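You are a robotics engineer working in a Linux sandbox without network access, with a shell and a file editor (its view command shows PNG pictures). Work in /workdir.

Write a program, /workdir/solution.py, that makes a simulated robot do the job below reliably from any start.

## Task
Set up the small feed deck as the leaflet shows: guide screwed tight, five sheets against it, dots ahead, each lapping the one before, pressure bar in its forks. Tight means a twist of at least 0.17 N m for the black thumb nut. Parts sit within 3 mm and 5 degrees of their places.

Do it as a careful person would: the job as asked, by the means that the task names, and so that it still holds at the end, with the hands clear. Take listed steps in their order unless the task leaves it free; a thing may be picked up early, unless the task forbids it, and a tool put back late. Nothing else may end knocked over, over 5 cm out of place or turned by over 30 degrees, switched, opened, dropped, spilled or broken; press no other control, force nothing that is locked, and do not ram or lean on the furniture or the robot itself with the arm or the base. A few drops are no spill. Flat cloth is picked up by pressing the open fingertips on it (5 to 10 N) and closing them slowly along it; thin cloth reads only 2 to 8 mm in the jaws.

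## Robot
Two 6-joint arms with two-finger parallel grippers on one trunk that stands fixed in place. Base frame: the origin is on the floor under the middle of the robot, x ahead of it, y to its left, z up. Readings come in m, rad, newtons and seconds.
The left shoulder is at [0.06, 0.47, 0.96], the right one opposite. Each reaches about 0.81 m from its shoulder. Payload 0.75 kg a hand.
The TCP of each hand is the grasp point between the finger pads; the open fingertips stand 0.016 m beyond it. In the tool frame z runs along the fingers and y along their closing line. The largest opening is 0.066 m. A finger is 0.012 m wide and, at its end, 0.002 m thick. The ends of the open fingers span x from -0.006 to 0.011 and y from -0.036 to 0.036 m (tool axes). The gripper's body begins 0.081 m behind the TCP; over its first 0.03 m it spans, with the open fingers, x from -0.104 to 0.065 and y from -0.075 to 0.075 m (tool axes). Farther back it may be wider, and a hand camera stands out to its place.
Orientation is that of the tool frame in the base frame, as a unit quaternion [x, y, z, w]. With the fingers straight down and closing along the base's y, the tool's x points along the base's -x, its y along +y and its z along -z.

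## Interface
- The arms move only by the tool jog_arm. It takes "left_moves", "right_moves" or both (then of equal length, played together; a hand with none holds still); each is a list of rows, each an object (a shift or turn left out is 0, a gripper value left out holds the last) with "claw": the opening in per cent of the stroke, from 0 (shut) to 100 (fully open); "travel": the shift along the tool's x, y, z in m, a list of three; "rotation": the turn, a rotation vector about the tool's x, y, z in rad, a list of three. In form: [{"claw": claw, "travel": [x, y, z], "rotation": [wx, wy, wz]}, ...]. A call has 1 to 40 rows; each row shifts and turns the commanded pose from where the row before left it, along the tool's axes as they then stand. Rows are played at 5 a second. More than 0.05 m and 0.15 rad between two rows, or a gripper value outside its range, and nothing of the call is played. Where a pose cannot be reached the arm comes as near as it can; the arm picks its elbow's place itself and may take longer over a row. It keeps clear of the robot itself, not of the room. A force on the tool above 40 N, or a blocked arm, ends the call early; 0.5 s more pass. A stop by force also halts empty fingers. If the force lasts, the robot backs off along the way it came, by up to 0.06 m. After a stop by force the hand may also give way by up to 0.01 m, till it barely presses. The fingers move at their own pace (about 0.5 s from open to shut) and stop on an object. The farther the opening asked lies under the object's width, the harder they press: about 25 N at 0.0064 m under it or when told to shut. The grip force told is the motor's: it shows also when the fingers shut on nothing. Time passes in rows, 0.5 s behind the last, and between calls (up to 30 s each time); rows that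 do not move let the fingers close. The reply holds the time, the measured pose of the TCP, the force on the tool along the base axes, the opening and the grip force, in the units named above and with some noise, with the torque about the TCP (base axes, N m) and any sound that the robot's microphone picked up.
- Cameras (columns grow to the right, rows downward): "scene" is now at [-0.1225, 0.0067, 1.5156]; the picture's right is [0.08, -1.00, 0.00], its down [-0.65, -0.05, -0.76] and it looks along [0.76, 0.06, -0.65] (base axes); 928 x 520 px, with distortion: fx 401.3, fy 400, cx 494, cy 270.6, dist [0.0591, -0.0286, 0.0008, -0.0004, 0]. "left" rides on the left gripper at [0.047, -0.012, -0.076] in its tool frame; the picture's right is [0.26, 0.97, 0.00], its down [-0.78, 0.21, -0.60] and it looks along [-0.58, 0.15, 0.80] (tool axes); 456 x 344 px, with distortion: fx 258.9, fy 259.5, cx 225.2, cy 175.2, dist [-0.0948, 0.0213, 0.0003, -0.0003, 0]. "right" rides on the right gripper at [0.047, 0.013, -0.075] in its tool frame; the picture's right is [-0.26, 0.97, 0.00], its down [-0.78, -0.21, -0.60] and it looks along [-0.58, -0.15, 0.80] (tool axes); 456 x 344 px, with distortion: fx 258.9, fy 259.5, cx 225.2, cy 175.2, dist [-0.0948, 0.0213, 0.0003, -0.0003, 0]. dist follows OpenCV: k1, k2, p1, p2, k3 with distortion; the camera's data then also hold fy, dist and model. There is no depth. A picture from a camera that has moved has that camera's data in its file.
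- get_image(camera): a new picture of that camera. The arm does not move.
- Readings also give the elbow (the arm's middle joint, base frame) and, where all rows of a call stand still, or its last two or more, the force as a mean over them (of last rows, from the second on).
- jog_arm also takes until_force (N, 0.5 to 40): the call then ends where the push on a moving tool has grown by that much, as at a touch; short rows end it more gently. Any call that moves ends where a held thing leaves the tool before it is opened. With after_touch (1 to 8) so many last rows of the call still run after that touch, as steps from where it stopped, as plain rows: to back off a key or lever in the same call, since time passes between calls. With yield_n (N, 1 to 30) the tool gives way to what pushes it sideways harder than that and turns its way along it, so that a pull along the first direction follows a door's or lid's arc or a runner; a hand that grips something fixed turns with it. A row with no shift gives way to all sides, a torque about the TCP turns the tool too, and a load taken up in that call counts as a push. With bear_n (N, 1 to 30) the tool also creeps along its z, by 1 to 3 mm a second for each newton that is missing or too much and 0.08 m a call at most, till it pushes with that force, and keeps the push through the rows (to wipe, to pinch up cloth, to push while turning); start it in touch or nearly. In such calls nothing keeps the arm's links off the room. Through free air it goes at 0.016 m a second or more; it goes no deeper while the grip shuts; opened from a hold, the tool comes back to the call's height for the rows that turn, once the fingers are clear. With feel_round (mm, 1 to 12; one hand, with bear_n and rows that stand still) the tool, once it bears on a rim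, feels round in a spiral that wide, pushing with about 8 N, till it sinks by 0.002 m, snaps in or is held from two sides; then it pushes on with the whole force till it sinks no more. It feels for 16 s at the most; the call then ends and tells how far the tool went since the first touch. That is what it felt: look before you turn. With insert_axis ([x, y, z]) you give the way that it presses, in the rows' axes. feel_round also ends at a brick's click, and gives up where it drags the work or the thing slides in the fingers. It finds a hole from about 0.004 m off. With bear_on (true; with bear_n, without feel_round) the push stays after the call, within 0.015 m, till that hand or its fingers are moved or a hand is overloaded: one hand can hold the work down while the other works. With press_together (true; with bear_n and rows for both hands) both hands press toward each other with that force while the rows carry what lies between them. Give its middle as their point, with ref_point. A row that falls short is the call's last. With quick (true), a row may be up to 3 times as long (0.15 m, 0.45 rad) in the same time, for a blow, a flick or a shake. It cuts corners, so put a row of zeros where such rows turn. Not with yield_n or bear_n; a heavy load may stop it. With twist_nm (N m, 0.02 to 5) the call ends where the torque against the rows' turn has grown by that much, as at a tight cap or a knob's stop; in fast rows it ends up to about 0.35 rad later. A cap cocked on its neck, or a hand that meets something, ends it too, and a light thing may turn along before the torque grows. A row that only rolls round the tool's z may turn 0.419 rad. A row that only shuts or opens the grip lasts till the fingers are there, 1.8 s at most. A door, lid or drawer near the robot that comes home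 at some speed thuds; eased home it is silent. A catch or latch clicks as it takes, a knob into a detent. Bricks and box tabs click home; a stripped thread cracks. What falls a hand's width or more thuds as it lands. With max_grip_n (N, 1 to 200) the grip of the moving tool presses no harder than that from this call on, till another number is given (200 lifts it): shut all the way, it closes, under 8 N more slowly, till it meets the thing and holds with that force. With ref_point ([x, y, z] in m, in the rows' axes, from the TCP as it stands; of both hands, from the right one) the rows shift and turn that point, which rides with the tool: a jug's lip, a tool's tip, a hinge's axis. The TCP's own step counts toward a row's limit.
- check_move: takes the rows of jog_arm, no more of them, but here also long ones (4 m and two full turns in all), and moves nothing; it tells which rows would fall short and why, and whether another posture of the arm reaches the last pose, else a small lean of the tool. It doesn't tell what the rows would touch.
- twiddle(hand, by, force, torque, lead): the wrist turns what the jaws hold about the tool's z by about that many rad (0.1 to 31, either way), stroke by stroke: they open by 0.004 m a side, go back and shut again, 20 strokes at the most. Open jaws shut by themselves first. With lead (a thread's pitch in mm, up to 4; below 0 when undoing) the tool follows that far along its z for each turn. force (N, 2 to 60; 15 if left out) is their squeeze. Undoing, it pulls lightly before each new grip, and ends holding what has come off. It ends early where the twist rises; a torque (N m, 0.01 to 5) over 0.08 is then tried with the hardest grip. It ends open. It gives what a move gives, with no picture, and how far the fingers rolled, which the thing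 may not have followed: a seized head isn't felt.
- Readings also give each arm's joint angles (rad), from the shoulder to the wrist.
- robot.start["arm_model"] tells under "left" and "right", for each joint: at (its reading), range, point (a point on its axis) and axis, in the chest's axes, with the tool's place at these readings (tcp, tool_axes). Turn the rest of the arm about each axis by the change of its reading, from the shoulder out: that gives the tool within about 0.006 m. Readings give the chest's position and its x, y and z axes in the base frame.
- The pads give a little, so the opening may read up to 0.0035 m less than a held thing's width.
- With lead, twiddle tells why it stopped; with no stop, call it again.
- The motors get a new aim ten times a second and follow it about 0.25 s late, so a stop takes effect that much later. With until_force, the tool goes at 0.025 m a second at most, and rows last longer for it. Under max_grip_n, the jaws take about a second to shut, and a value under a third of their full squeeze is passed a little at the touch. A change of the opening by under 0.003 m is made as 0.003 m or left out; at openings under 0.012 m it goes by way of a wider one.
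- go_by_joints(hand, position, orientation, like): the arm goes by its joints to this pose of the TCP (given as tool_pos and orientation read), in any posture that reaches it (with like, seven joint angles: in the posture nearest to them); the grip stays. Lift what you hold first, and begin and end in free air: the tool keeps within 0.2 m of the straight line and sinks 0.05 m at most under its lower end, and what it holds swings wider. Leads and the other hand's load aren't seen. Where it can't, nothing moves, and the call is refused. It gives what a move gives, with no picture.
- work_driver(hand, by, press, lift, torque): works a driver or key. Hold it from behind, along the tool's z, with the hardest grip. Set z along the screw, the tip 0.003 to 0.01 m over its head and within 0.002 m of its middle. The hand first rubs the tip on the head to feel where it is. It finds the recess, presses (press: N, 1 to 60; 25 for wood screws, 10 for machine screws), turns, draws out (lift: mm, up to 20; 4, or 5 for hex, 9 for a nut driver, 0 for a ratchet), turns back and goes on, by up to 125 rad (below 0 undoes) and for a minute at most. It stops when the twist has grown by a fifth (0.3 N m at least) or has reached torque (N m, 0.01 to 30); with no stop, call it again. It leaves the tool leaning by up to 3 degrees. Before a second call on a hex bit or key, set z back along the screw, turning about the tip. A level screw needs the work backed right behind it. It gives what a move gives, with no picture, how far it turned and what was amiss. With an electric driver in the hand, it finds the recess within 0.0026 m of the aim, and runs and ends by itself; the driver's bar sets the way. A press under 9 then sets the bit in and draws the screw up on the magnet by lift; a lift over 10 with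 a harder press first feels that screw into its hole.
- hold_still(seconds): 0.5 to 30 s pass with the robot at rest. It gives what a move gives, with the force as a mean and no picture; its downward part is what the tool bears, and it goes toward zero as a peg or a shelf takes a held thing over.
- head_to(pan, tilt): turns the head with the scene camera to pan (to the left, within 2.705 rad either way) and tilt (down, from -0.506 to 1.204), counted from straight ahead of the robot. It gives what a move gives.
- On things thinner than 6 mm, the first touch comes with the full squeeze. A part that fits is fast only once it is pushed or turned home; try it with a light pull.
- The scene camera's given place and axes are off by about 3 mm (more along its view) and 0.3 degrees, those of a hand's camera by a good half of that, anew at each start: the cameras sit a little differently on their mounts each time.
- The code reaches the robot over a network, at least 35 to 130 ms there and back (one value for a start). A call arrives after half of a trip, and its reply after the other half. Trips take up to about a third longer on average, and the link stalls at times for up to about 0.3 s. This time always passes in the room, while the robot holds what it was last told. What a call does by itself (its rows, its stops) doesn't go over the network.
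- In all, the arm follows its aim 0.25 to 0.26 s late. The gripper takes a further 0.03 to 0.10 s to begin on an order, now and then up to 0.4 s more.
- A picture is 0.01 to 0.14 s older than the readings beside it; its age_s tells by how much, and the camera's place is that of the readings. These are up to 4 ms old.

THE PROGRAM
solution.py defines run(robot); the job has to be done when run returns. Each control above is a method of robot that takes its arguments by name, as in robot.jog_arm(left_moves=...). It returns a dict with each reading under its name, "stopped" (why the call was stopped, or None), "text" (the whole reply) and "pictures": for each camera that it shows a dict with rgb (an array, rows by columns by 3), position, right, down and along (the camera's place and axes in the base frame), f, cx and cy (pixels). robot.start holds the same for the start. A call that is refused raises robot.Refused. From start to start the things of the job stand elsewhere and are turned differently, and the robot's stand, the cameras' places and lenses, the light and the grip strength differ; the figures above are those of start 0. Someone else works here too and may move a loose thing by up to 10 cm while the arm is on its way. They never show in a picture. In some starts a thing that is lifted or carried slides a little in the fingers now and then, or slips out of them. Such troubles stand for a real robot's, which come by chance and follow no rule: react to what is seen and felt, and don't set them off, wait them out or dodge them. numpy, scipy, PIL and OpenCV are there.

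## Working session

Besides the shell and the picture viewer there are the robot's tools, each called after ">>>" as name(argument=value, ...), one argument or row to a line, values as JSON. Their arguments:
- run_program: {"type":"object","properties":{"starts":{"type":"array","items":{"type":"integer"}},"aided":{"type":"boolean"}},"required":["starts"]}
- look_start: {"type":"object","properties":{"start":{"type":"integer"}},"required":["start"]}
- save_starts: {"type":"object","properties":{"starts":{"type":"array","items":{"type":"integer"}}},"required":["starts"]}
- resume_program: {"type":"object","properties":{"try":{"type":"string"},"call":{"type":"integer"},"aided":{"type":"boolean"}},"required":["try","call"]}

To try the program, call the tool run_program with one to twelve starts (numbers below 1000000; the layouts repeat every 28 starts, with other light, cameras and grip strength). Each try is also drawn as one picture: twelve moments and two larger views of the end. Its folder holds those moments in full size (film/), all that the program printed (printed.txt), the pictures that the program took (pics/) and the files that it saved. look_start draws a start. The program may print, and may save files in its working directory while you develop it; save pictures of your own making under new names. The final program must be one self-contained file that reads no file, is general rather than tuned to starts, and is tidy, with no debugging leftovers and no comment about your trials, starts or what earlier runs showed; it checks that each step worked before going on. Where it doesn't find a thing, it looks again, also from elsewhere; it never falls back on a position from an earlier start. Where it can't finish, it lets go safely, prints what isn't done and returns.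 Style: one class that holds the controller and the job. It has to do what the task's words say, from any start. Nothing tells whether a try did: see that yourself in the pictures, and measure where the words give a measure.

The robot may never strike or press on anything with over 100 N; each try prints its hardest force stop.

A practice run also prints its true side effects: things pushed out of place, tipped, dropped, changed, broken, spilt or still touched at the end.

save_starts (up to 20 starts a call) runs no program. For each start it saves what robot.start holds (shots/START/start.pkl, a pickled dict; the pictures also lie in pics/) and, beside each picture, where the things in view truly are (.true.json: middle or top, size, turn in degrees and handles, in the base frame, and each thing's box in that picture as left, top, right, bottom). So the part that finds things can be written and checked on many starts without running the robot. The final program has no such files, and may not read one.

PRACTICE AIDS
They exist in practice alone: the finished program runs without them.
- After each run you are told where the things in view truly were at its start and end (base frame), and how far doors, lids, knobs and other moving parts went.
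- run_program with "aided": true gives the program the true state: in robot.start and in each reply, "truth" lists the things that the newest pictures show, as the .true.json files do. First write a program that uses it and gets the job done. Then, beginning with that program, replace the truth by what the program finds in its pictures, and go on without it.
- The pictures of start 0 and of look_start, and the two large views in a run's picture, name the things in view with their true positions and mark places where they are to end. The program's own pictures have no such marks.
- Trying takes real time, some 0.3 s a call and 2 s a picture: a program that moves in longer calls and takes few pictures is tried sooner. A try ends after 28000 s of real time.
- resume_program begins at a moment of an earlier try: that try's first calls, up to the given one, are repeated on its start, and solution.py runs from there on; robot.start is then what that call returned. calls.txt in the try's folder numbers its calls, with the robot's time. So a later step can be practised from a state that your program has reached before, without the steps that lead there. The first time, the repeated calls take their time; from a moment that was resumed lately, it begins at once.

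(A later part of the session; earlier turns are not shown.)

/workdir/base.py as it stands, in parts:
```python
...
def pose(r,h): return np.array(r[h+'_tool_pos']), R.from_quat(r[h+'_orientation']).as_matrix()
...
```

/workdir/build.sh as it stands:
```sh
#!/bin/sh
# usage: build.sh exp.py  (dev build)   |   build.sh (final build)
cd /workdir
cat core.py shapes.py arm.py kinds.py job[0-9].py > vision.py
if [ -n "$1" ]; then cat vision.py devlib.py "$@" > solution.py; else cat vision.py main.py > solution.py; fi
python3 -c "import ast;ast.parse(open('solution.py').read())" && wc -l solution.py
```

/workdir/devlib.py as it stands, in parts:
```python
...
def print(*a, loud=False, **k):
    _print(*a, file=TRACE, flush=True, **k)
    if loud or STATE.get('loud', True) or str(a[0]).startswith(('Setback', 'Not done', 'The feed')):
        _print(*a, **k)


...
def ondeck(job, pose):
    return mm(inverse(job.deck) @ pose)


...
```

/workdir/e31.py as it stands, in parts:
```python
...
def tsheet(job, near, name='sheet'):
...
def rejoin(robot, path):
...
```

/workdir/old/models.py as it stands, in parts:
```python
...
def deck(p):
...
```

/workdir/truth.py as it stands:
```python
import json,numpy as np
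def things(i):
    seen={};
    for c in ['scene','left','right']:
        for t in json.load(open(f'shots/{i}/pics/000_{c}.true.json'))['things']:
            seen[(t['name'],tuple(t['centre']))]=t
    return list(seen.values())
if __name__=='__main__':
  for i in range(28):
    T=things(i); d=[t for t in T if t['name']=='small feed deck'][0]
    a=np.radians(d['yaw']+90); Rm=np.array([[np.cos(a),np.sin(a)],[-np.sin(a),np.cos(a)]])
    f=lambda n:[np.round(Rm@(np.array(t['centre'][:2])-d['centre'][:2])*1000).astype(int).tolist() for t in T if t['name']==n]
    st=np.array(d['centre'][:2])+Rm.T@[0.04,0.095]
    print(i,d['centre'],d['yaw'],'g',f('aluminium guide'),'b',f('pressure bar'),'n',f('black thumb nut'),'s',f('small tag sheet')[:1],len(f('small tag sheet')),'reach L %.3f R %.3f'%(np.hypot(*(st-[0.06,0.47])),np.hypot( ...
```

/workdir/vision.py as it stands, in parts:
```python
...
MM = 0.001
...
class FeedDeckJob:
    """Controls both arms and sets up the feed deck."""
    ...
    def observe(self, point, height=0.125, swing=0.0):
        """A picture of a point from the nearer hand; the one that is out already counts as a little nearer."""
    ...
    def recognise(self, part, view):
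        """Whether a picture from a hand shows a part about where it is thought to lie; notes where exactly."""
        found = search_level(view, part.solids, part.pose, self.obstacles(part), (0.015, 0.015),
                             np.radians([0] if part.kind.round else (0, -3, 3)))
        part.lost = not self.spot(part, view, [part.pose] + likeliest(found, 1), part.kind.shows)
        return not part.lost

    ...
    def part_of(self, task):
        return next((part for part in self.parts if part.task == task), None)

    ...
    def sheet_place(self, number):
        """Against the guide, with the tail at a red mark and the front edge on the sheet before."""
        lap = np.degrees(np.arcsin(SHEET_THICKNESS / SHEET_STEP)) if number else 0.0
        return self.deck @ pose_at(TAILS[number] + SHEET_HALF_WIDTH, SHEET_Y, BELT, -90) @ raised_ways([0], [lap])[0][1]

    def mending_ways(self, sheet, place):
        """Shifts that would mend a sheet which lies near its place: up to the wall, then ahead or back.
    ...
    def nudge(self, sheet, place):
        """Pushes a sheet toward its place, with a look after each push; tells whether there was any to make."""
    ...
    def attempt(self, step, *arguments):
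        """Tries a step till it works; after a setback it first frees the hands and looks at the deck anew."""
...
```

```bash
cd /workdir && cat job3.py main.py; cat devlib.py full.py e31.py
```

```text
    # ------------------------------------------------------------ the guide

    def fit_guide(self):
        """Stirs the guide on the tops of the studs till both holes take them, and lowers it onto the bed."""
        place = self.deck @ GUIDE_PLACE
        guide = self.part_for('guide', KINDS.guide, place)
        if not self.lies_at(guide, place):
            arm = self.fetch(guide, place).arm
            aim = place @ pose_at((0, 0, 2, -2)[self.setbacks % 4], 0, 0)
            self.insert(arm, aim, (26, 23, 20.5, 18), 0.8, 0.4, 1.5)
            for height, radius in ((16, 2.0), (14.5, 3.0), (13, 3.5)):
                self.stir(arm, radius * MM, 0.012)
                self.insert(arm, aim, [height], 1.5, 0.8, 2.0)
            self.insert(arm, place, [10], 2.0, 1.0)
            if not self.lower(arm, place, (7, 4, 0.5), 2.0, 1.0) and self.pried(arm, 0.7):
                raise RuntimeError('the guide is jammed on the studs')
            self.let_go(arm, guide.kind.release)
            self.confirm(guide, place)
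        guide.pose = place

    # ------------------------------------------------------------ the nuts

    def on_thread(self, stud, turns):
        """The pose of a nut that has made so many turns on a stud."""
        return self.deck @ pose_at(*stud, BED + PLATE + max(THREAD - turns, 0))

    def set_nut(self, stud):
        """Puts a nut on the tip of a stud, where it drops onto the start of the thread."""
        top, start = self.deck @ pose_at(*stud, STUD_TOP), self.on_thread(stud, 0)
        nut = self.part_for(stud, KINDS.nut, start)
        nut.turns = 0.0
        if self.lies_at(nut, start):
            return
        plan = self.fetch(nut, top)
        arm = plan.arm

        def sunk():
            return (top[2, 3] - nut.pose[2, 3]) / MM

        for _ in range(4):
            self.go(arm, shifted(plan.end @ arm.grip, 0.012 * UP), 0.01)
            self.check_hold(arm)
            self.insert(arm, plan.end, (9, 6, 3), 0.6, 3)
            self.steer(arm, [joints_to(arm, shifted(arm.tool, -depth * MM * UP)) for depth in (3, 6, 9)])
            if sunk() < 4:
                down = (-UP @ arm.tool[:3, :3]).tolist()
                self.play(arm, [arm.aim] * 5, bear_n=5, feel_round=4, insert_axis=down)
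                self.forget_aim(arm)
            if sunk() >= 4:
                break
        else:
            raise RuntimeError('the nut did not find its stud')
        self.let_go(arm, nut.kind.release)
        self.confirm(nut, start)

    def plan_strokes(self, nut):
        """The arm and the grip that turn a nut farthest at a stroke, and the headings between which they do."""
        pace = np.radians(3)
        best, headings = SimpleNamespace(cost=np.inf), np.arange(-70, 71) * pace
        for arm in self.arms:
            outward = nut.pose[:3, 3] - shoulder_of(arm.side)
            middle = np.argmin(np.abs(headings - np.arctan2(outward[1], outward[0]) + yaw_of(nut.pose)))
            for pitch, floor in STROKE_GRIPS:
                grip, ends = grip_at(-2 if pitch == 0 else 0, 0, floor, 0, pitch), []
                for way in (1, -1):
                    count = 0
                    for heading in headings[middle::way][:42 if pitch == 0 else 23]:
                        tool = nut.pose @ frame(axes=about('z', heading)) @ grip
                        if strain(arm, tool) == np.inf or not self.clear(tool, nut.kind.release, nut, nut.pose):
                            break
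                        count += 1
                    ends.append(headings[middle] + way * pace * (count - 1))
                cost = 230 / (ends[0] - ends[1]) + 2 * pitch + 20 * floor if ends[0] > ends[1] + 0.4 else np.inf
                if cost < best.cost:
                    best = SimpleNamespace(cost=cost, arm=arm, grip=grip, first=ends[0], last=ends[1])
        return best

    def swing(self, nut, plan, heading):
        """The tool's poses on its way round a nut to a heading."""
        now = self.heading_on(nut, plan)
        return [nut.pose @ frame(axes=about('z', angle)) @ plan.grip
                for angle in np.linspace(now, heading, int(abs(heading - now) / 0.13) + 2)[1:]]

    @staticmethod
    def heading_on(nut, plan):
        middle = (plan.first + plan.last) / 2
        return middle + yaw_of(frame(axes=about('z', -middle)) @ inverse(nut.pose) @ plan.arm.tool @ inverse(plan.grip))

    def take_nut(self, nut, plan, heading):
        """Opens the fingers, swings them round a nut to a heading and grips it there."""
        for _ in range(3):
            poses = self.swing(nut, plan, heading)
            self.follow(plan.arm, [nut.kind.release] + poses)
            self.reach(plan.arm, poses[-1], 1.6, 1.6, 4)
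            if self.grasp(plan.arm, nut.kind):
                return
        nut.lost = True
        raise RuntimeError('the nut was not between the fingers')

    def stroke(self, nut, plan, angle, **options):
        """Turns the gripped nut clockwise by up to this angle; gives the twist at the end, or None after a stop."""
        start = self.heading_on(nut, plan)
        poses = self.swing(nut, plan, max(start - angle, plan.last))
        reply = self.steer(plan.arm, [joints_to(plan.arm, pose) for pose in poses], **options)[0]
        if reply['stopped'] and 'torque' not in reply['stopped']:
            raise RuntimeError('the turning of the nut was stopped: ' + reply['stopped'])
        nut.turns += (start - self.heading_on(nut, plan)) / (2 * np.pi)
        return None if reply['stopped'] else reply[plan.arm.name + '_wrist_torque'][2]

    def tighten(self, nut, plan):
        """Grips a snug nut anew and turns it on in small steps; gives the hardest twist that two readings agree on."""
        self.take_nut(nut, plan, min(max(self.heading_on(nut, plan), plan.last + 0.7), plan.first))
        twists = [0.0]
        for _ in range(8):
            twists = sorted(twists + [self.stroke(nut, plan, 0.06) or 0.0])[-2:]
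            if twists[0] > AMPLE:
                break
        return np.mean(twists)

    def screw_nut(self, stud):
        """Runs a nut down stroke by stroke till it is snug, and then twists it tight."""
        seat = self.on_thread(stud, THREAD)
        nut = self.part_for(stud, KINDS.nut, self.on_thread(stud, self.part_of(stud).turns))
        if np.linalg.norm(gap(nut.pose, seat)[:2]) > 8 * MM:
            self.set_nut(stud)
            nut = self.part_of(stud)
        nut.pose = seat
        plan = self.plan_strokes(nut)
        if plan.cost == np.inf:
            raise RuntimeError('no hand can turn the nut')
        nut.pose = self.on_thread(stud, min(nut.turns, THREAD - 1))
        arm, grip = plan.arm, frame(axes=about('z', plan.first)) @ plan.grip
        self.travel(arm, self.vantage(nut.pose @ grip, nut))
        self.locate_hand(arm, self.look(arm))
        self.come_down(arm, nut, grip, nut.kind.release, watch=False)
        friction, twist, limit = [0.08], 0.0, max(nut.turns + 0.7, THREAD + 1.7)
        while twist < TIGHT or nut.turns < THREAD - 1:
            if nut.turns > limit:
                raise RuntimeError('the nut does not come tight')
            nut.pose = self.on_thread(stud, min(nut.turns, THREAD - 1))
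            idle = None
            if twist < SNUG:
                self.take_nut(nut, plan, plan.first)
                idle = self.stroke(nut, plan, 2 * np.pi, twist_nm=SNUG)
            if idle is None or nut.turns > THREAD - 0.1:
                twist = self.tighten(nut, plan) - np.median(friction)
            elif nut.turns < THREAD - 1:
                friction.append(idle)
        self.let_go(arm, nut.kind.release)
        self.confirm(nut, seat)
        nut.pose, nut.landmark = seat, True

    # ------------------------------------------------------------ the sheets and the bar

    def sheet_place(self, number):
        """Against the guide, with the tail at a red mark and the front edge on the sheet before."""
        lap = np.degrees(np.arcsin(SHEET_THICKNESS / SHEET_STEP)) if number else 0.0
        return self.deck @ pose_at(TAILS[number] + SHEET_HALF_WIDTH, SHEET_Y, BELT, -90) @ raised_ways([0], [lap])[0][1]

    def mending_ways(self, sheet, place):
        """Shifts that would mend a sheet which lies near its place: up to the wall, then ahead or back.

        One that is propped up by its front edge is drawn back farther; none is pushed into the tail of another.
        """
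        miss = gap(sheet.pose, place)
        (short, aside), propped = miss[:3] @ self.deck[:3, :2], np.linalg.norm(miss[3:5]) > 0.06
        room = 2 * MM if propped else 8 * MM if sheet.task else 0.05
        if not -0.03 < short < room or abs(aside) > 0.03 or abs(miss[5]) > 0.17 or abs(sheet.pose[2, 0]) > 0.04:
            return []
        ways = [max(aside + 1.2 * MM, 2 * MM) * self.deck[:3, 1]] if aside > 1.6 * MM or abs(miss[5]) > 0.045 else []
        return ways + [(short - 4 * MM * propped) * self.deck[:3, 0]] * bool(propped or abs(short) > 1.2 * MM)

    def nudge(self, sheet, place):
        """Pushes a sheet toward its place, with a look after each push; tells whether there was any to make."""
        pushes = 0
        while pushes < 4 and any(self.shove(sheet, way) for way in self.mending_ways(sheet, place)):
            pushes += 1
            if not self.recognise(sheet, self.observe(sheet.pose[:3, 3])):
                raise RuntimeError('the sheet is not where it was pushed')
        return pushes > 0

    def lay_sheet(self, sheet, place):
        """Lowers a sheet beside the guide, moves it up to the wall and lets go."""
        plan = self.fetch(sheet, place)
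        arm, aside = plan.arm, shifted(plan.end, -2 * MM * self.deck[:3, 1])
        self.insert(arm, aside, (20, 12, 6), 1.2, 0.8, 2)
        self.check_hold(arm)
        self.insert(arm, aside, [1.5], 1.0, 0.6, 2)
        self.reach(arm, shifted(plan.end, 0.7 * MM * self.deck[:3, 1]) @ arm.grip, (0.6, 1.0), 1.4, 0.6)
        self.let_go(arm, sheet.kind.release)

    def fit_bar(self, bar, place):
        """Lowers the pressure bar into both forks."""
        plan = self.fetch(bar, place)
        self.insert(plan.arm, plan.end, (26, 20), 0.8, 0.3)
        self.check_hold(plan.arm)
        self.insert(plan.arm, plan.end, (17, 14), 0.7, 0.3)
        self.insert(plan.arm, plan.end, (10, 6, 3), 1.2, 0.5)
        self.settle(plan.arm, shifted(plan.end, MM * UP) @ plan.arm.grip, (1.5, 0.6), 1.5, 0.6, tries=5)
        self.let_go(plan.arm, bar.kind.release)

    def put_aside(self, part):
        """Takes a part off the deck, back to where it first lay or to a stage on the board."""
        if part.lost:
            self.search(part)
        places = [part.home] + [self.deck @ stage for stage in part.kind.stages if stage[2, 3] < BED * MM]
        place = min(places, key=lambda place: self.plan_move(part, part.pose, place).cost)
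        plan = self.fetch(part, place)
        self.put_down(plan.arm, plan.end)
        part.pose = place

    def lay(self, layer):
        """Sees to it that a sheet, or last the bar, lies at its place. What is in its way is taken off first."""
        kind = KINDS.sheet if layer < len(TAILS) else KINDS.bar
        place = self.sheet_place(layer) if kind is KINDS.sheet else self.deck @ BAR_PLACE
        part = self.part_for(layer, kind, place)
        if self.lies_at(part, place):
            return
        for other in map(self.part_of, range(len(TAILS), layer, -1)):
            if other and self.on_deck(other):
                self.put_aside(other)
        if kind is KINDS.bar:
            self.fit_bar(part, place)
        elif self.setbacks % 3 == 2 or not self.nudge(part, place):
            self.lay_sheet(part, place)
        self.confirm(part, place)

    def stack(self, count, check=False):
        """Lays what is missing of so many layers; after a setback, or when asked to, it looks them all over again."""
        for layer in range(count):
            if not (self.part_of(layer) and self.part_of(layer).placed):
                self.lay(layer)
        for layer in range(count if check or self.setbacks else 0):
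            self.lay(layer)

    # ------------------------------------------------------------ the whole job

    def free_hands(self):
        """Puts back what a hand still holds, draws the hands up and opens them."""
        for arm in self.arms:
            if arm.held:
                pose, tool = arm.origin
                self.go(arm, shifted(arm.tool, 0.03 * UP), 0.01)
                self.travel(arm, shifted(tool, 0.03 * UP))
                arm.grip = inverse(pose) @ tool
                self.put_down(arm, shifted(pose, 2 * MM * UP))
            elif arm.tool[2, 3] < self.ground() + 0.1:
                self.let_go(arm, min(arm.width + 0.016, FULL_OPENING))
            elif arm.width < FULL_OPENING - 3 * MM:
                self.set_opening(arm, FULL_OPENING)

    def attempt(self, step, *arguments):
        """Tries a step till it works; after a setback it first frees the hands and looks at the deck anew."""
        reasons = []
        while len(reasons) < ATTEMPTS and all(reasons.count(reason) < REPEATS for reason in reasons):
            self.setbacks = len(reasons)
            try:
                if self.setbacks:
                    self.free_hands()
                    self.find_deck()
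                step(*arguments)
                return True
            except (RuntimeError, self.robot.Refused) as setback:
                print('Setback: %s.' % setback)
                reasons.append(str(setback))
        return False

    def steps(self):
        steps = [('finding the deck and the parts', self.survey), ('the guide on its studs', self.fit_guide)]
        for name, stud in zip(('far', 'near'), STUDS):
            steps.append(('the %s nut on its stud' % name, self.set_nut, stud))
            steps.append(('the %s nut tight' % name, self.screw_nut, stud))
        layers = ['sheet %d' % (number + 1) for number in range(len(TAILS))] + ['the pressure bar in its forks']
        steps += [(name, self.stack, number + 1) for number, name in enumerate(layers)]
        return steps + [('the last check of the sheets and the bar', self.stack, len(layers), True)]

    def withdraw(self):
        self.free_hands()
        for arm in self.arms:
            if not arm.parked:
                self.park(arm)

    def run(self):
        steps = self.steps()
        while steps and self.attempt(*steps[0][1:]):
            steps.pop(0)
        self.attempt(self.withdraw)
        print('Not done: %s.' % ', '.join(step[0] for step in steps) if steps else 'The feed deck is set up.')


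def run(robot):
    FeedDeckJob(robot).run()


# ================================================================ development only
import pickle, time, copy, traceback, os
np.set_printoptions(suppress=True, precision=2, linewidth=200)
LOG = []      # pictures
STATE = {'calls': 0}
_print = print
TRACE = open('trace.txt', 'w')


def print(*a, loud=False, **k):
    _print(*a, file=TRACE, flush=True, **k)
    if loud or STATE.get('loud', True) or str(a[0]).startswith(('Setback', 'Not done', 'The feed')):
        _print(*a, **k)


def mm(pose):
    return np.r_[pose[:3, 3] * 1000, np.degrees(turn_of(pose))]


def gmm(a, b):
    g = gap(a, b)
    return np.r_[g[:3] * 1000, np.degrees(g[3:])]


RNG = np.random.default_rng()


def inject(kw):
    job = STATE.get('job')
    arm = next((a for a in job.arms if a.held), None) if job else None
    if arm is None:
        STATE['fuse'] = None
        return False
    rows = kw.get(arm.name + '_moves')
    kind = arm.held.kind
    if STATE.get('fuse') is None:
        go = RNG.random() < DROPS.get(kind.name, 0) and STATE.get('dropped', 0) < DROPS.get('max', 5) and STATE.get('n' + kind.name, 0) < DROPS.get('each', 3)
        STATE['fuse'] = int(RNG.integers(*DROPS.get('rows', (2, 26)))) if go else 10 ** 6
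    if not rows or 'bear_n' in kw:
        return False
    if STATE['fuse'] >= len(rows):
        STATE['fuse'] -= len(rows)
        return False
    k = STATE['fuse']
    STATE['fuse'] = 10 ** 6
    STATE['dropped'] = STATE.get('dropped', 0) + 1
    STATE['n' + kind.name] = STATE.get('n' + kind.name, 0) + 1
    rows = [dict(r) for r in rows[:k + 3]]
    rows[k]['claw'] = min(100.0, 100 * (kind.width + 0.012) / 0.066)
    kw[arm.name + '_moves'] = rows + [{}, {'claw': 0.0}]
    print('   INJECT drop of %s at call %d row %d' % (kind.name, STATE['calls'] + 1, k))
    STATE.setdefault('drops', []).append(kind.name[0])
    return True


class Spy:
    def __init__(self, robot):
        self._r = robot
        self.start = robot.start
        self.Refused = robot.Refused
        self.last = robot.start
        self.truth = robot.start.get('truth')

    def __getattr__(self, name):
        f = getattr(self._r, name)

        def call(**kw):
            cut = inject(kw) if name == 'jog_arm' else False
            r = f(**kw)
            if cut:
                r['stopped'] = 'the held thing has left the tool (injected)'
            STATE['calls'] += 1
            if 'truth' in r:
                self.truth = r['truth']
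            if name == 'get_image':
                LOG.append(dict(call=STATE['calls'], cam=kw['camera'], picture=r['pictures'][kw['camera']], truth=r.get('truth'), fits=[],
                                last={k: v for k, v in self.last.items() if k not in ('pictures', 'truth', 'text')}))
            elif 'time_s' in r:
                self.last = r
                if r.get('stopped'):
                    print('   [%d] %s stopped: %s' % (STATE['calls'], name, r['stopped']))
                if 'out of reach' in r['text']:
                    print('   [%d] CLIP %s' % (STATE['calls'], [l for l in r['text'].split('\n') if 'out of reach' in l][0][-110:]))
                if 'sound' in r and r['sound']:
                    print('   [%d] sound: %s' % (STATE['calls'], r['sound']))
            return r
        return call


_fit_edges = fit_edges


def fit_edges(view, fitted, others, pivot, spread, *a, **k):
    r = _fit_edges(view, fitted, others, pivot, spread, *a, **k)
    for i in range(len(LOG) - 1, max(-1, len(LOG) - 8), -1):
        e = LOG[i]
        if e['picture']['rgb'].shape == view.rgb.shape and np.array_equal(e['picture']['rgb'][::40, ::40], view.rgb[::40, ::40]):
            name = next((n for n in ('DECK', 'GUIDE', 'FITTED_GUIDE', 'NUT', 'SHEET', 'BAR') if len(globals()[n]) == len(fitted[0][0]) and np.allclose(globals()[n][0].high, fitted[0][0][0].high)), '?')
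            e['fits'].append(dict(name=name, pose=view.pose.copy(), hidden=view.hidden, fitted=copy.deepcopy([p for _, p in fitted]), step=r.step, share=r.share, count=r.count,
                                  pivot=np.array(pivot), spread=spread,
                                  px=r.edges.pixels if hasattr(r, 'edges') else np.zeros((0, 2)), good=r.good))
            if STATE.get('verbose', True):
                print('      pic %d %s fit %s share %.2f n %d step %s' % (i, e['cam'], name, r.share, r.count, np.r_[r.step[:3] * 1000, np.degrees(r.step[3:])].round(1)))
            break
    return r


def checkpoint(job, name):
    state = {k: v for k, v in vars(job).items() if k != 'robot'}
    pickle.dump((STATE['calls'], state), open('ck_%s.pkl' % name, 'wb'))
    print('== checkpoint %s at call %d, t %.0f' % (name, STATE['calls'], job.robot.last['time_s']))


def restore(cls, robot, path):
    job = cls.__new__(cls)
    STATE['calls'], state = pickle.load(open(path, 'rb'))
    vars(job).update(state)
    job.robot = robot
    for p in job.parts:
        p.kind = getattr(KINDS, p.kind.name)
        vars(p).setdefault('elusive', False), vars(p).setdefault('turns', 0.0), vars(p).setdefault('slides', []), vars(p).setdefault('trail', np.zeros(2))
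    return job


def part_of(job, name, i=0):
    return [p for p in job.parts if p.kind.name == name][i]


def ondeck(job, pose):
    return mm(inverse(job.deck) @ pose)


def truth_of(job, name, near=None):
    T = [t for t in (job.robot.truth or []) if name in t['name']]
    if near is not None:
        T.sort(key=lambda t: np.linalg.norm(np.array(t['centre']) - near))
    return T


def run(robot):
    spy = Spy(robot)
    t0 = time.process_time()
    try:
        dev_run(spy)
    except Exception:
        print(traceback.format_exc()[-700:], loud=True)
    finally:
        pickle.dump(LOG, open('log.pkl', 'wb'))
        print('calls %d pictures %d cpu %.0f t %.0f' % (STATE['calls'], len(LOG), time.process_time() - t0, spy.last['time_s']), loud=True)


def tr(job, name, near=None):
    return [(t['centre'], t['yaw'], t['tilt']) for t in truth_of(job, name, near)[:1]]


RESUME = None
DROPS = {}
UPTO = 99
STATE['verbose'] = True
STATE['loud'] = False


def report(job):
    for p in job.parts:
        if not p.lost and job.deck is not None:
            print('   %s %s %s' % (p.kind.name, p.task, ondeck(job, p.pose)))


def traced(cls, names):
    def wrap(name):
        f = getattr(cls, name)

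        def g(self, *a, **k):
            c0 = STATE['calls']
            try:
                r = f(self, *a, **k)
            except Exception as e:
                print('  [%d-%d] %s raised %s' % (c0, STATE['calls'], name, e))
                raise
            extra = ''
            arm = next((x for x in a if isinstance(x, SimpleNamespace) and hasattr(x, 'side')), None)
            if name == 'settle':
                extra = '%s %s' % (r, gmm(a[1], arm.tool))
            elif name in ('plan',):
                extra = 'inf' if r.cost == np.inf else '%s cost %.1f staged %s grip %s end %s' % (r.arm.name, r.cost, r.staged, mm(r.grip), ondeck(self, r.end))
            elif name == 'plan_strokes':
                extra = 'inf' if r.cost == np.inf else '%s pitch %.0f from %.0f to %.0f' % (r.arm.name, np.degrees(np.arccos(-r.grip[2, 2])), np.degrees(r.first), np.degrees(r.last))
            elif name == 'stroke':
                p = a[1]
                last = self.robot.last
                extra = 'turns %.2f %s %s w %.1f miss %s F %s T %s' % (a[0].turns, r, [t['yaw'] for t in truth_of(self, 'nut', a[0].pose[:3, 3])[:1]], 1000 * p.arm.width, 1000 * ((p.arm.tool @ inverse(p.grip))[:3, 3] - a[0].pose[:3, 3]), last[p.arm.name + '_wrist_force'], last[p.arm.name + '_wrist_torque'])
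            elif name in ('check_hold', 'lower'):
                last = self.robot.last
                extra = str(r) + ' held %s w %.1f F %s' % (ondeck(self, arm.held.pose), 1000 * arm.width, last[arm.name + '_wrist_force'])
            elif name in ('recognise', 'lies_at', 'search', 'nudge', 'work_free', 'shove', 'drag') and a[0].pose is not None:
                extra = '%s %s %s' % (r, a[0].kind.name, ondeck(self, a[0].pose))
                if self.robot.truth:
                    e = held_error(self, None, a[0])
                    extra += ' err %s' % (e if e is None else e.round(1))
            elif name in ('droop', 'locate_hand'):
                extra = str(r)
            print('  [%d-%d] %s %s' % (c0, STATE['calls'], name, extra))
            return r
        setattr(cls, name, g)
    for name in names:
        wrap(name)


traced(FeedDeckJob, 'work_free shove drag put_aside settle plan plan_strokes stroke check_hold lower recognise lies_at pick let_go search free_hands travel nudge'.split())


CENTRE = dict(guide=(0, 0, 10.5), nut=(0, 0, 7), sheet=(0, 0, 1.3), bar=(0, 0, 0))
_play = FeedDeckJob.play


def held_error(job, arm, part):
    c = carry(part.pose, np.array(CENTRE[part.kind.name]) * MM)
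    T = truth_of(job, part.kind.name, c)
    d = [t for t in (job.robot.truth or []) if t['name'] == 'small feed deck']
    if d:
        STATE['deck_off'] = np.array(d[0]['centre']) - carry(job.deck, [0, 0, 0.038])
    if not T or np.linalg.norm(T[0]['centre'] - c) > 0.2:
        return None
    return np.r_[(T[0]['centre'] - c - STATE.get('deck_off', 0)) * 1000, T[0]['tilt'], np.degrees(np.arccos(min(part.pose[2, 2], 1))), T[0]['yaw'], np.degrees(yaw_of(part.pose))]


def play(self, arm, aims, **options):
    part = arm.held
    try:
        return _play(self, arm, aims, **options)
    finally:
        if part and self.robot.truth:
            e = held_error(self, arm, part)
            if e is not None:
                print('         held %d %s err %s w %.1f z %.0f' % (STATE['calls'], part.kind.name, e.round(1), 1000 * arm.width, ondeck(self, part.pose)[2]))


FeedDeckJob.play = play


_steer = FeedDeckJob.steer


def steer(self, arm, path, **options):
    lead = arm.lead
    r = _steer(self, arm, path, **options)
    J = [j for j in path if not np.isscalar(j)]
    if J:
        now = joints_for(arm.side, arm.read)
        f = lambda v: str((1000 * v).round().astype(int).tolist()).replace(' ', '')
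        print('         steer %d want %s miss %s lead %s way %s reach %.0f' % (STATE['calls'], f(J[-1] - r[1]), f(now - J[-1]), f(lead), f(r[2] / 1000), 1000 * np.linalg.norm(wrist_of(arm.side, arm.aim))))
    return r


FeedDeckJob.steer = steer


def verdict(job):
    job.overview()
    T = job.robot.truth
    if not T:
        return
    d = [t for t in T if t['name'] == 'small feed deck'][0]
    D = frame([d['centre'][0], d['centre'][1], 0.736], about('z', yaw_of(job.deck)))
    out = []
    for name, places in (('guide', [(2.0, 78.5, 46)]), ('nut', [(47.4, 90, 46), (-77.6, 90, 46)]), ('bar', [(107.3, 0, 66.5)]),
                         ('sheet', [(100 - 45 * k, -30, 44 if k else 42) for k in range(5)])):
        P = [carry(inverse(D), t['centre']) * 1000 for t in T if name in t['name']]
        for place in places:
            if P:
                e = min((p - place for p in P), key=np.linalg.norm)
                out.append('%s%s' % (name[0], '.' if np.hypot(*e[:2]) < 1.5 and abs(e[2]) < 1.2 else str(e.round().astype(int).tolist()).replace(' ', '')))
            else:
                out.append(name[0] + '?')
    print(' '.join(out), loud=True)


def dev_run(robot):
    job, first = FeedDeckJob(robot) if not RESUME else restore(FeedDeckJob, robot, RESUME[0]), RESUME[1] if RESUME else 0
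    STATE['job'] = job
    steps = job.steps()
    done = []
    for i, step in list(enumerate(steps))[first:UPTO]:
        print('#### step %d %s' % (i, step[0]))
        if not job.attempt(*step[1:]):
            break
        done.append(i)
        if i == 0:
            print('deck', mm(job.deck))
            report(job)
        checkpoint(job, str(i + 1))
    job.attempt(job.withdraw)
    report(job)
    print('done', done[-1:], ''.join(STATE.get('drops', [])), loud=True)
    verdict(job)


def adopt(job, nuts=2):
    """state after guide and nuts are on"""
    job.attempt(job.survey)
    k = lambda n: [p for p in job.parts if p.kind.name == n]
    g = k('guide')[0]
    g.pose, g.solids, g.lost, g.task, g.placed = job.deck @ GUIDE_PLACE, FITTED_GUIDE, False, 'guide', True
    spare = sorted(k('nut'), key=lambda p: not p.lost)
    for p, s in list(zip(spare, STUDS))[:nuts]:
        p.pose, p.landmark, p.lost, p.task, p.placed, p.turns = job.on_thread(s, THREAD), True, False, s, True, THREAD
    report(job)
    return k


def tsheet(job, near, name='sheet'):
    T = truth_of(job, name, near)
    if not T:
        return None
    T = T[0]
    d = [t for t in job.robot.truth if t['name'] == 'small feed deck']
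    if d:
        STATE['tdeck'] = frame([*d[0]['centre'][:2], d[0]['centre'][2] - 0.038], about('z', np.radians(d[0]['yaw'] + 90)))
    D = STATE.get('tdeck', job.deck)
    return np.r_[carry(inverse(D), T['centre']) * 1000, T['yaw'] - np.degrees(yaw_of(D)), T['tilt']]


def restart(robot):
    r = dict(robot.hold_still(seconds=0.5))
    r['pictures'] = {c: robot.get_image(camera=c)['pictures'][c] for c in ('left', 'right')}
    robot.start = r
    job = FeedDeckJob(robot)
    STATE['job'] = job
    return job


def rejoin(robot, path):
    job = restore(FeedDeckJob, robot, path)
    STATE['job'] = job
    r = robot.hold_still(seconds=0.5)
    for arm in job.arms:
        job.take_in(arm, r)
        job.forget_aim(arm)
        arm.parked = True
    return job
```

```bash
cd /workdir && cat e32.py; echo ------; cat e33.py; echo ------; cat t7.py; echo -----; cat ff.py; echo ----; cat e28.py; ls runs | tail -20
```

```text
def dev_run(robot):
    job = restart(robot)
    k = adopt(job)
    s = next(p for p in k('sheet') if p.lost)
    s.task, s.goal = 0, job.sheet_place(0)
    s.pose = shifted(s.goal, 0.03 * UP)
    job.search(s)
    print(ondeck(job, s.pose), tsheet(job, s.pose[:3, 3]), loud=True)
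    checkpoint(job, 'a')
------


def tips(job, sheet, target, opening):
    options = []
    for heading in (90, 60, 120, -90, -60, -120):
        for pitch in (0, 15, 28, 38, 46):
            grip = grip_at(0, -8, SHEET_THICKNESS + 1, heading, pitch)
            for arm in job.arms:
                cost = (pitch / 35) ** 2 + abs(np.cos(np.radians(heading))) + sum(strain(arm, p @ grip) for p in (sheet.pose, target))
                if cost < np.inf and all(job.clear(p @ shifted(grip, MM * UP), opening, sheet, p) for p in (sheet.pose, target)):
                    options.append((cost, arm.name, heading, pitch, arm, grip))
    best = min(options, key=lambda o: o[0])
    print(best[:4], loud=True)
    return best[4:]


def slide(job, sheet, target, mode, opening=0.05):
    arm, grip = tips(job, sheet, target, opening)
    job.travel(arm, job.vantage(sheet.pose @ grip, sheet))
    job.locate_hand(arm, job.look(arm))
    job.come_down(arm, sheet, grip, opening, watch=False)
    F = lambda: np.array(job.robot.last[arm.name + '_wrist_force'])
    show = lambda s: print(s, gmm(arm.tool, target @ grip).round(1), 'F', F().round(), tsheet(job, sheet.pose[:3, 3]).round(1), loud=True)
    show('touch')
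    if mode == 'bear':
        down = (-UP @ arm.tool[:3, :3]).tolist()
        job.play(arm, [arm.aim] * 8, bear_n=5, insert_axis=down)
        show('press')
        for _ in range(4):
            miss = gap(arm.tool, target @ grip) * [1, 1, 0, 0, 0, 1]
            job.play(arm, [arm.aim] * 3 + between(arm.aim, nudged(arm.aim, miss, arm.aim[:3, 3]), 0.002), bear_n=5, insert_axis=down)
            show('move ')
        job.forget_aim(arm)
    else:
        aim = shifted(arm.tool, -mode * MM * UP)
        job.steer(arm, [joints_to(arm, aim)])
        show('press')
        for _ in range(4):
            miss = gap(arm.tool, target @ grip) * [1, 1, 0, 0, 0, 1]
            job.play(arm, between(arm.aim, nudged(arm.aim, miss, arm.aim[:3, 3]), 0.003))
            show('move ')
    job.let_go(arm, opening)
    show('free ')
    sheet.pose = target
    job.recognise(sheet, job.observe(sheet.pose[:3, 3]))
    print('seen', ondeck(job, sheet.pose).round(1), 'wanted', ondeck(job, target).round(1), loud=True)


def dev_run(robot):
    job = rejoin(robot, '/workdir/runs/070_start163/ck_a.pkl')
    s = job.part_of(0)
    for mode, t in (('bear', (70, -33, -90)), (4, (100, -30, -90)), (4, (75, -33, -93)), ('bear', (100, -30, -90))):
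        print('---', mode, t, loud=True)
        slide(job, s, job.deck @ pose_at(t[0], t[1], BELT, t[2]), mode)
------
from ff import *
import time
def best(job,s,way):
    length=np.linalg.norm(way)+PUSH_GAP; w=length*unit(way); P=job.tips_behind(s,way)
    O=[(c+strain(a,p)+strain(a,shifted(p,w)),a.name,i,p) for i,(c,p) in enumerate(P) for a in job.arms]
    for c,a,i,p in sorted(O,key=lambda o:o[0]):
        if c<np.inf and all(job.clear(shifted(p,k*w),0,s,shifted(s.pose,k*w)) for k in (0,.25,.5,.75,1)):
            j=i%216
            return '%.0f%s(a%d h%d p%d d%d)'%(c,a[0],i//216,-180+30*(j//18),(0,14,26,36,45,53)[j//3%6],j%3)
    return '-'
for d in [(575,-100),(527,-50),(493,52),(380,0)]:
  for layer in (0,1):
    job=fake(*d); s=mk(KINDS.sheet,None,task=layer); 
    if layer: job.parts.append(mk(KINDS.sheet,job.sheet_place(0)))
    job.parts.append(s); place=job.sheet_place(layer)
    for dx,dy,dyaw in ((-30,-5,4),(-14,0,3),(-4,-2,0),(0,-2.4,0),(3,0,0),(8,0,0),(15,-1,0)):
        s.pose=job.let_down(s,job.deck@pose_at(100.3-45*layer+dx,-29.8+dy,50,-90+dyaw)); t=time.time()
        print(d,layer,(dx,dy,dyaw),[(str((w[:2]*1000).round(1)),best(job,s,w)) for w in job.mending_ways(s,place)],'%.1f'%(time.time()-t))
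-----
from rp2 import *
VERB[0]=False
def mk(kind,pose,**k):
    p=SimpleNamespace(kind=kind, solids=kind.solids, pose=pose, home=None, goal=None, task=None,lost=False, elusive=False, placed=False, landmark=False, turns=0.0, trail=np.zeros(2), decoys=[], bad_grips=[], slides=[]); vars(p).update(k); return p
def fake(x,y,yaw=0,nuts=True):
    job=job_for(''); job.deck=pose_at(x,y,736,yaw); job.arms=[new_arm('left',-1,mount_of('left')),new_arm('right',1,mount_of('right'))]
    job.parts=[mk(KINDS.guide,job.deck@GUIDE_PLACE)]+[mk(KINDS.nut,job.on_thread(s,THREAD)) for s in STUDS[:2*nuts]]
    return job
if __name__=='__main__':
  from multiprocessing import Pool
  def row(d):
    job=fake(*d); s=mk(KINDS.sheet,None); job.parts.append(s); out='%s '%(d,)
    for x in (40,55,65,75,85,92,98,104,108,114):
        s.pose=job.let_down(s,job.deck@pose_at(x,-30,50,-90))
        p=job.plan(s,job.sheet_place(0)); out+=' %d:%s'%(x,'-' if p.cost==np.inf else '%.0f%s'%(p.cost,p.arm.name[0]))
    return out
  with Pool(4) as P:
    for r in P.map(row,[(575,-100),(544,-93),(527,-50),(527,-150),(493,52),(491,3),(450,-50),(380,0)]): print(r)
----

ATTEMPTS = 6
REPEATS = 4


def dev_run(robot):
    job = FeedDeckJob(robot)
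    STATE['job'] = job
    job.attempt(job.survey)
    rng = np.random.default_rng()
    layer = 0
    for k in range(5):
        place = job.sheet_place(layer)
        try:
            job.setbacks = 0
            sheet = job.part_for(layer, KINDS.sheet, place)
            here = ondeck(job, sheet.pose)
            for _ in range(3):
                plan = job.plan(sheet, place)
                if job.pick(sheet, plan):
                    break
            arm = plan.arm
            for _ in range(200):
                if k % 2:
                    spot = (here[0] + rng.uniform(-25, 25), rng.uniform(138, 178), 62, rng.uniform(-35, 5))
                else:
                    spot = (here[0] + rng.uniform(-20, 20), here[1] + rng.choice([-1, 1]) * rng.uniform(15, 45), 50, rng.uniform(-15, 15))
                tool = job.deck @ pose_at(*spot) @ arm.grip
                if strain(arm, tool) < np.inf and job.clear(tool, FULL_OPENING, sheet, sheet.pose):
                    break
            job.travel(arm, tool)
            arm.held = None
            job.set_opening(arm, FULL_OPENING)
            sheet.lost = True
            robot.hold_still(seconds=1.0)
        except RuntimeError as e:
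            print('setup', e, loud=True)
            job.attempt(job.free_hands)
            spot = (0, 0, 0, 0)
            if not job.part_of(layer):
                continue
            sheet = job.part_of(layer)
        job.overview()
        T = truth_of(job, 'sheet', sheet.pose[:3, 3])[0]
        lay = 'k%d at %s yaw %.0f tilt %.0f' % (k, (carry(inverse(job.deck), T['centre']) * 1000).round().tolist(), T['yaw'], T['tilt'])
        print('#### ' + lay)
        checkpoint(job, str(k))
        others = [p for p in job.parts if p.kind is KINDS.sheet and p.task is None]
        for p in others:
            p.task = 'keep'
        STATE['why'] = []
        ok = job.attempt(job.lay, layer)
        for p in others:
            p.task = None
        print(lay, 'OK' if ok else 'FAILED', ''.join(STATE['why']), loud=True)
        if ok:
            layer += 1
        else:
            job.attempt(job.free_hands)
            sheet.task = 'failed'
    job.attempt(job.withdraw)


_print0 = print


def print(*a, loud=False, **k):
    s = str(a[0])
    if s.startswith('Setback'):
        STATE.setdefault('why', []).append(next((c for key, c in (('no hand', 'P'), ('slipped', 's'), ('not found', 'F'), ('between', 'b'), ('not where', 'w'), ('no longer', 'u'), ('not lie', 'l'), ('stopped', 'X'), ('get where', 'g')) if key in s), '?'))
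        return _print(*a, file=TRACE, flush=True)
    _print0(*a, loud=loud, **k)
066_start157
066_start158
066_start159
067_start149
068_start160
068_start161
068_start162
068_start163
068_start164
068_start165
068_start166
068_start167
068_start168
068_start169
068_start170
068_start171
069_start163
070_start163
071_start163
072_start163
```

```bash
cd /workdir && head -5 runs/068_start163/calls.txt; for r in 161 162 164 165 166 167 168 169 170 171; do echo $r $(grep -n "twist_nm" runs/068_start$r/calls.txt | tail -1 | cut -c1-100); done; cat callof.py; python3 truth.py 2>/dev/null | head -40
```

```text
1 0.8 s jog_arm
2 1.6 s go_by_joints
3 4.3 s jog_arm
4 5.1 s jog_arm
5 5.8 s go_by_joints
161
162
164
165
166
167
168
169
170
171
import sys,glob
run=sys.argv[1]
pics=[p.split('/')[-1] for p in sorted(glob.glob('runs/%s/pics/*.png'%run)) if '/000_' not in p]
calls=[l.split()[0] for l in open('runs/%s/calls.txt'%run) if 'get_image' in l]
for a in sys.argv[2:]:
    print(a,[c for p,c in zip(pics,calls) if p.startswith(a.zfill(3))])
0 [0.544, -0.093, 0.774] -88.0 g [[-7, -195]] b [[22, -349]] n [[-46, -261], [47, -286]] s [[-63, 190]] 5 reach L 0.699 R 0.704 
1 [0.491, 0.003, 0.774] -89.0 g [[-3, -195]] b [[28, -349]] n [[69, -292], [139, -190]] s [[-66, 189]] 5 reach L 0.598 R 0.737 
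2 [0.434, -0.05, 0.774] -90.0 g [[-5, -195]] b [[26, -349]] n [[-15, -291], [154, -225]] s [[-66, 190]] 5 reach L 0.593 R 0.661 
3 [0.527, -0.15, 0.774] -90.0 g [[-5, -195]] b [[25, -349]] n [[77, -260], [118, -270]] s [[-65, 190]] 5 reach L 0.730 R 0.655 
4 [0.451, -0.153, 0.774] -90.0 g [[-5, -195]] b [[25, -348]] n [[-159, -159], [-134, -309]] s [[-65, 190]] 5 reach L 0.682 R 0.596 
5 [0.477, -0.043, 0.774] -90.0 g [[-4, -195]] b [[27, -349]] n [[82, -264], [-135, -284]] s [[-66, 190]] 5 reach L 0.619 R 0.694 
6 [0.394, -0.141, 0.774] -90.0 g [[-5, -195]] b [[26, -349]] n [[-142, -190], [101, -289]] s [[-66, 189]] 5 reach L 0.637 R 0.565 
7 [0.45, -0.098, 0.774] -90.0 g [[-5, -195]] b [[26, -349]] n [[-90, -292], [151, -256]] s [[-65, 189]] 5 reach L 0.639 R 0.635 
8 [0.402, 0.057, 0.774] -89.0 g [[-4, -195]] b [[26, -349]] n [[-123, -319], [88, -260]] s [[-65, 190]] 5 reach L 0.495 R 0.730 
9 [0.385, -0.095, 0.774] -89.0 g [[-3, -195]] b [[28, -349]] n [[19, -289], [-141, -197]] s [[-67, 189]] 5 reach L 0.594 R 0.595 
10 [0.377, -0.1, 0.774] -90.0 g [[-5, -195]] b [[25, -349]] n [[-144, -158], [135, -204]] s [[-65, 190]] 5 reach L 0.594 R 0.586 
11 [0.447, -0.047, 0.774] -90.0 g [[-5, -195]] b [[25, -348]] n [[-157, -180], [92, -293]] s [[-64, 190]] 5 reach L 0.600 R 0.671 
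12 [0.575, -0.1, 0.774] -89.0 g [[-6, -195]] b [[23, -349]] n [[-155, -322], [-24, -296]] s [[-63, 190]] 5 reach L 0.729 R 0.723 
13 [0.453, 0.004, 0.774] -91.0 g [[-5, -195]] b [[26, -349]] n [[-120, -297], [99, -273]] s [[-66, 190]] 5 reach L 0.572 R 0.715 
14 [0.476, -0.095, 0.774] -90.0 g [[-6, -195]] b [[23, -349]] n [[113, -284], [52, -288]] s [[-64, 190]] 5 reach L 0.655 R 0.655 
15 [0.377, 0.05, 0.774] -90.0 g [[-5, -195]] b [[25, -349]] n [[78, -263], [-164, -201]] s [[-65, 190]] 5 reach L 0.483 R 0.711 
16 [0.493, 0.051, 0.774] -89.0 g [[-3, -195]] b [[88, -349]] n [[98, -280], [146, -262]] s [[-67, 190]] 5 reach L 0.572 R 0.776 
17 [0.377, 0.0, 0.774] -90.0 g [[-5, -195]] b [[25, -349]] n [[94, -288], [141, -182]] s [[-65, 190]] 5 reach L 0.518 R 0.668 
18 [0.493, -0.145, 0.774] -90.0 g [[-5, -195]] b [[63, -350]] n [[40, -280], [112, -261]] s [[-64, 190]] 5 reach L 0.703 R 0.633 
19 [0.427, -0.05, 0.774] -90.0 g [[-5, -195]] b [[25, -349]] n [[78, -284], [157, -250]] s [[-65, 190]] 5 reach L 0.588 R 0.656 
20 [0.441, -0.044, 0.774] -91.0 g [[-5, -195]] b [[25, -349]] n [[-164, -313], [153, -227]] s [[-65, 190]] 5 reach L 0.596 R 0.670 
21 [0.482, 0.057, 0.774] -91.0 g [[-6, -195]] b [[25, -349]] n [[161, -287], [-98, -287]] s [[-65, 190]] 5 reach L 0.563 R 0.775 
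22 [0.451, -0.041, 0.774] -92.0 g [[-4, -195]] b [[26, -348]] n [[-154, -307], [120, -256]] s [[-66, 190]] 5 reach L 0.602 R 0.679 
23 [0.527, -0.05, 0.774] -90.0 g [[-5, -195]] b [[25, -349]] n [[-158, -212], [-33, -278]] s [[-65, 190]] 5 reach L 0.662 R 0.723 
24 [0.379, -0.001, 0.774] -90.0 g [[-5, -195]] b [[24, -349]] n [[153, -282], [-132, -282]] s [[-65, 190]] 5 reach L 0.520 R 0.669 
25 [0.377, 0.0, 0.774] -90.0 g [[-5, -195]] b [[25, -349]] n [[-148, -252], [156, -172]] s [[-65, 190]] 5 reach L 0.518 R 0.668 
26 [0.427, 0.0, 0.774] -90.0 g [[-7, -172]] b [[25, -349]] n [[161, -288], [-9, -266]] s [[-65, 190]] 5 reach L 0.553 R 0.696 
27 [0.475, -0.095, 0.774] -90.0 g [[-5, -195]] b [[24, -349]] n [[-114, -249], [50, -266]] s [[-65, 190]] 5 reach L 0.654 R 0.654 
```

```bash
cd /workdir && cat > e34.py <<'EOF'


_shove = FeedDeckJob.shove


def shove(self, part, way):
    before = tsheet(self, part.pose[:3, 3])
    r = _shove(self, part, way)
    after = tsheet(self, part.pose[:3, 3])
    print('  shove', (way[:2] * 1000).round(1), r, None if before is None else before.round(1), '->', None if after is None else after.round(1), loud=True)
    return r


FeedDeckJob.shove = shove
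EOF
cat > e35.py <<'EOF'


def dev_run(robot):
    job = rejoin(robot, '/workdir/runs/070_start163/ck_a.pkl')
    s = job.part_of(0)
    place = job.sheet_place(0)
    print('seen', ondeck(job, s.pose).round(1), job.mending_ways(s, place), loud=True)
    print(job.nudge(s, place), loud=True)
    print('seen', ondeck(job, s.pose).round(1), loud=True)
    for way in ((-12, 0), (0, -6)):
        job.shove(s, job.deck[:3, :2] @ np.array(way) * MM)
        job.recognise(s, job.observe(s.pose[:3, 3]))
        print('seen', ondeck(job, s.pose).round(1), loud=True)
    print(job.nudge(s, place), loud=True)
    print('seen', ondeck(job, s.pose).round(1), loud=True)
    job.attempt(job.withdraw)
EOF
./build.sh full.py e31.py e34.py e35.py
```

```text
2322 solution.py
```

>>> resume_program(
  try="068_start163",
  call=346,
  aided=true,
)

```text
start 163: the program ran to its end; ended at 957 s after 127 calls; force stops 0; side effects: none; picture: runs/073_start163/film.png
truly, at the start (base frame, m): small feed deck middle [0.527, -0.05, 0.774], turned -90.0 degrees; aluminium guide middle [0.522, -0.245, 0.746], turned -90.0 degrees; small tag sheet middle [0.462, 0.14, 0.746], turned 2.0 degrees; small tag sheet middle [0.462, 0.224, 0.746], turned -1.0 degrees; small tag sheet middle [0.462, 0.308, 0.746], turned 1.0 degrees; small tag sheet middle [0.642, 0.198, 0.746], turned -2.0 degrees; small tag sheet middle [0.642, 0.282, 0.746], turned 1.0 degrees; pressure bar middle [0.552, -0.399, 0.758], turned 0.0 degrees; black thumb nut middle [0.369, -0.262, 0.743], turned 38.0 degrees; black thumb nut middle [0.494, -0.328, 0.743], turned 109.0 degrees; feed deck board middle [0.632, -0.05, 0.742], turned -90.0 degrees
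truly, at the end (base frame, m): small feed deck middle [0.528, -0.051, 0.774], turned -90.0 degrees; aluminium guide middle [0.529, 0.028, 0.782], turned -89.0 degrees; small tag sheet middle [0.627, -0.081, 0.778], turned -89.0 degrees; small tag sheet middle [0.462, 0.224, 0.746], turned -1.0 degrees; small tag sheet middle [0.462, 0.308, 0.746], turned 1.0 degrees; small tag sheet middle [0.642, 0.198, 0.746], turned -2.0 degrees; small tag sheet middle [0.642, 0.282, 0.746], turned 1.0 degrees; pressure bar middle [0.552, -0.399, 0.758], turned 0.0 degrees; black thumb nut middle [0.45, 0.04, 0.782], turned -55.0 degrees; black thumb nut middle [0.575, 0.039, 0.782], turned 79.0 degrees; folded red t-shirt middle [0.531, -0.575, 0.761], turned -89.0 degrees; folded red t-shirt middle [0.53, -0.583, 0.74], turned -91.0 degrees
seen [ 97.1 -31.5  41.3   0.3  -0.3 -87.7] [array([-0.,  0.,  0.]), array([0., 0., 0.])]
  shove [-0.   2.9] True [ 96. -31.  42. -88.   0.] -> [ 96. -30.  42. -88.   0.]
  shove [3.2 0. ] True [ 96. -30.  42. -88.   0.] -> [ 96. -30.  42. -88.   0.]
  shove [2.8 0. ] True [ 96. -30.  42. -88.   0.] -> [ 96. -30.  42. -88.   0.]
  shove [2.8 0. ] True [ 96. -30.  42. -88.   0.] -> [ 97. -30.  42. -88.   0.]
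True
seen [ 97.7 -30.2  41.3   0.3  -0.2 -87.6]
  shove [-12.  -0.] False [ 97. -30.  42. -88.   0.] -> [ 97. -30.  42. -88.   0.]
seen [ 97.8 -30.2  41.3   0.3  -0.3 -87.6]
  shove [ 0. -6.] False [ 97. -30.  42. -88.   0.] -> [ 97. -30.  42. -88.   0.]
seen [ 97.7 -30.2  41.3   0.3  -0.3 -87.6]
  shove [2.6 0. ] True [ 97. -30.  42. -88.   0.] -> [ 97. -30.  42. -88.   0.]
  shove [2.4 0. ] True [ 97. -30.  42. -88.   0.] -> [ 99. -30.  42. -89.   0.]
True
seen [100.1 -30.2  41.3   0.3  -0.2 -89. ]
calls 202 pictures 14 cpu 8 t 957
```

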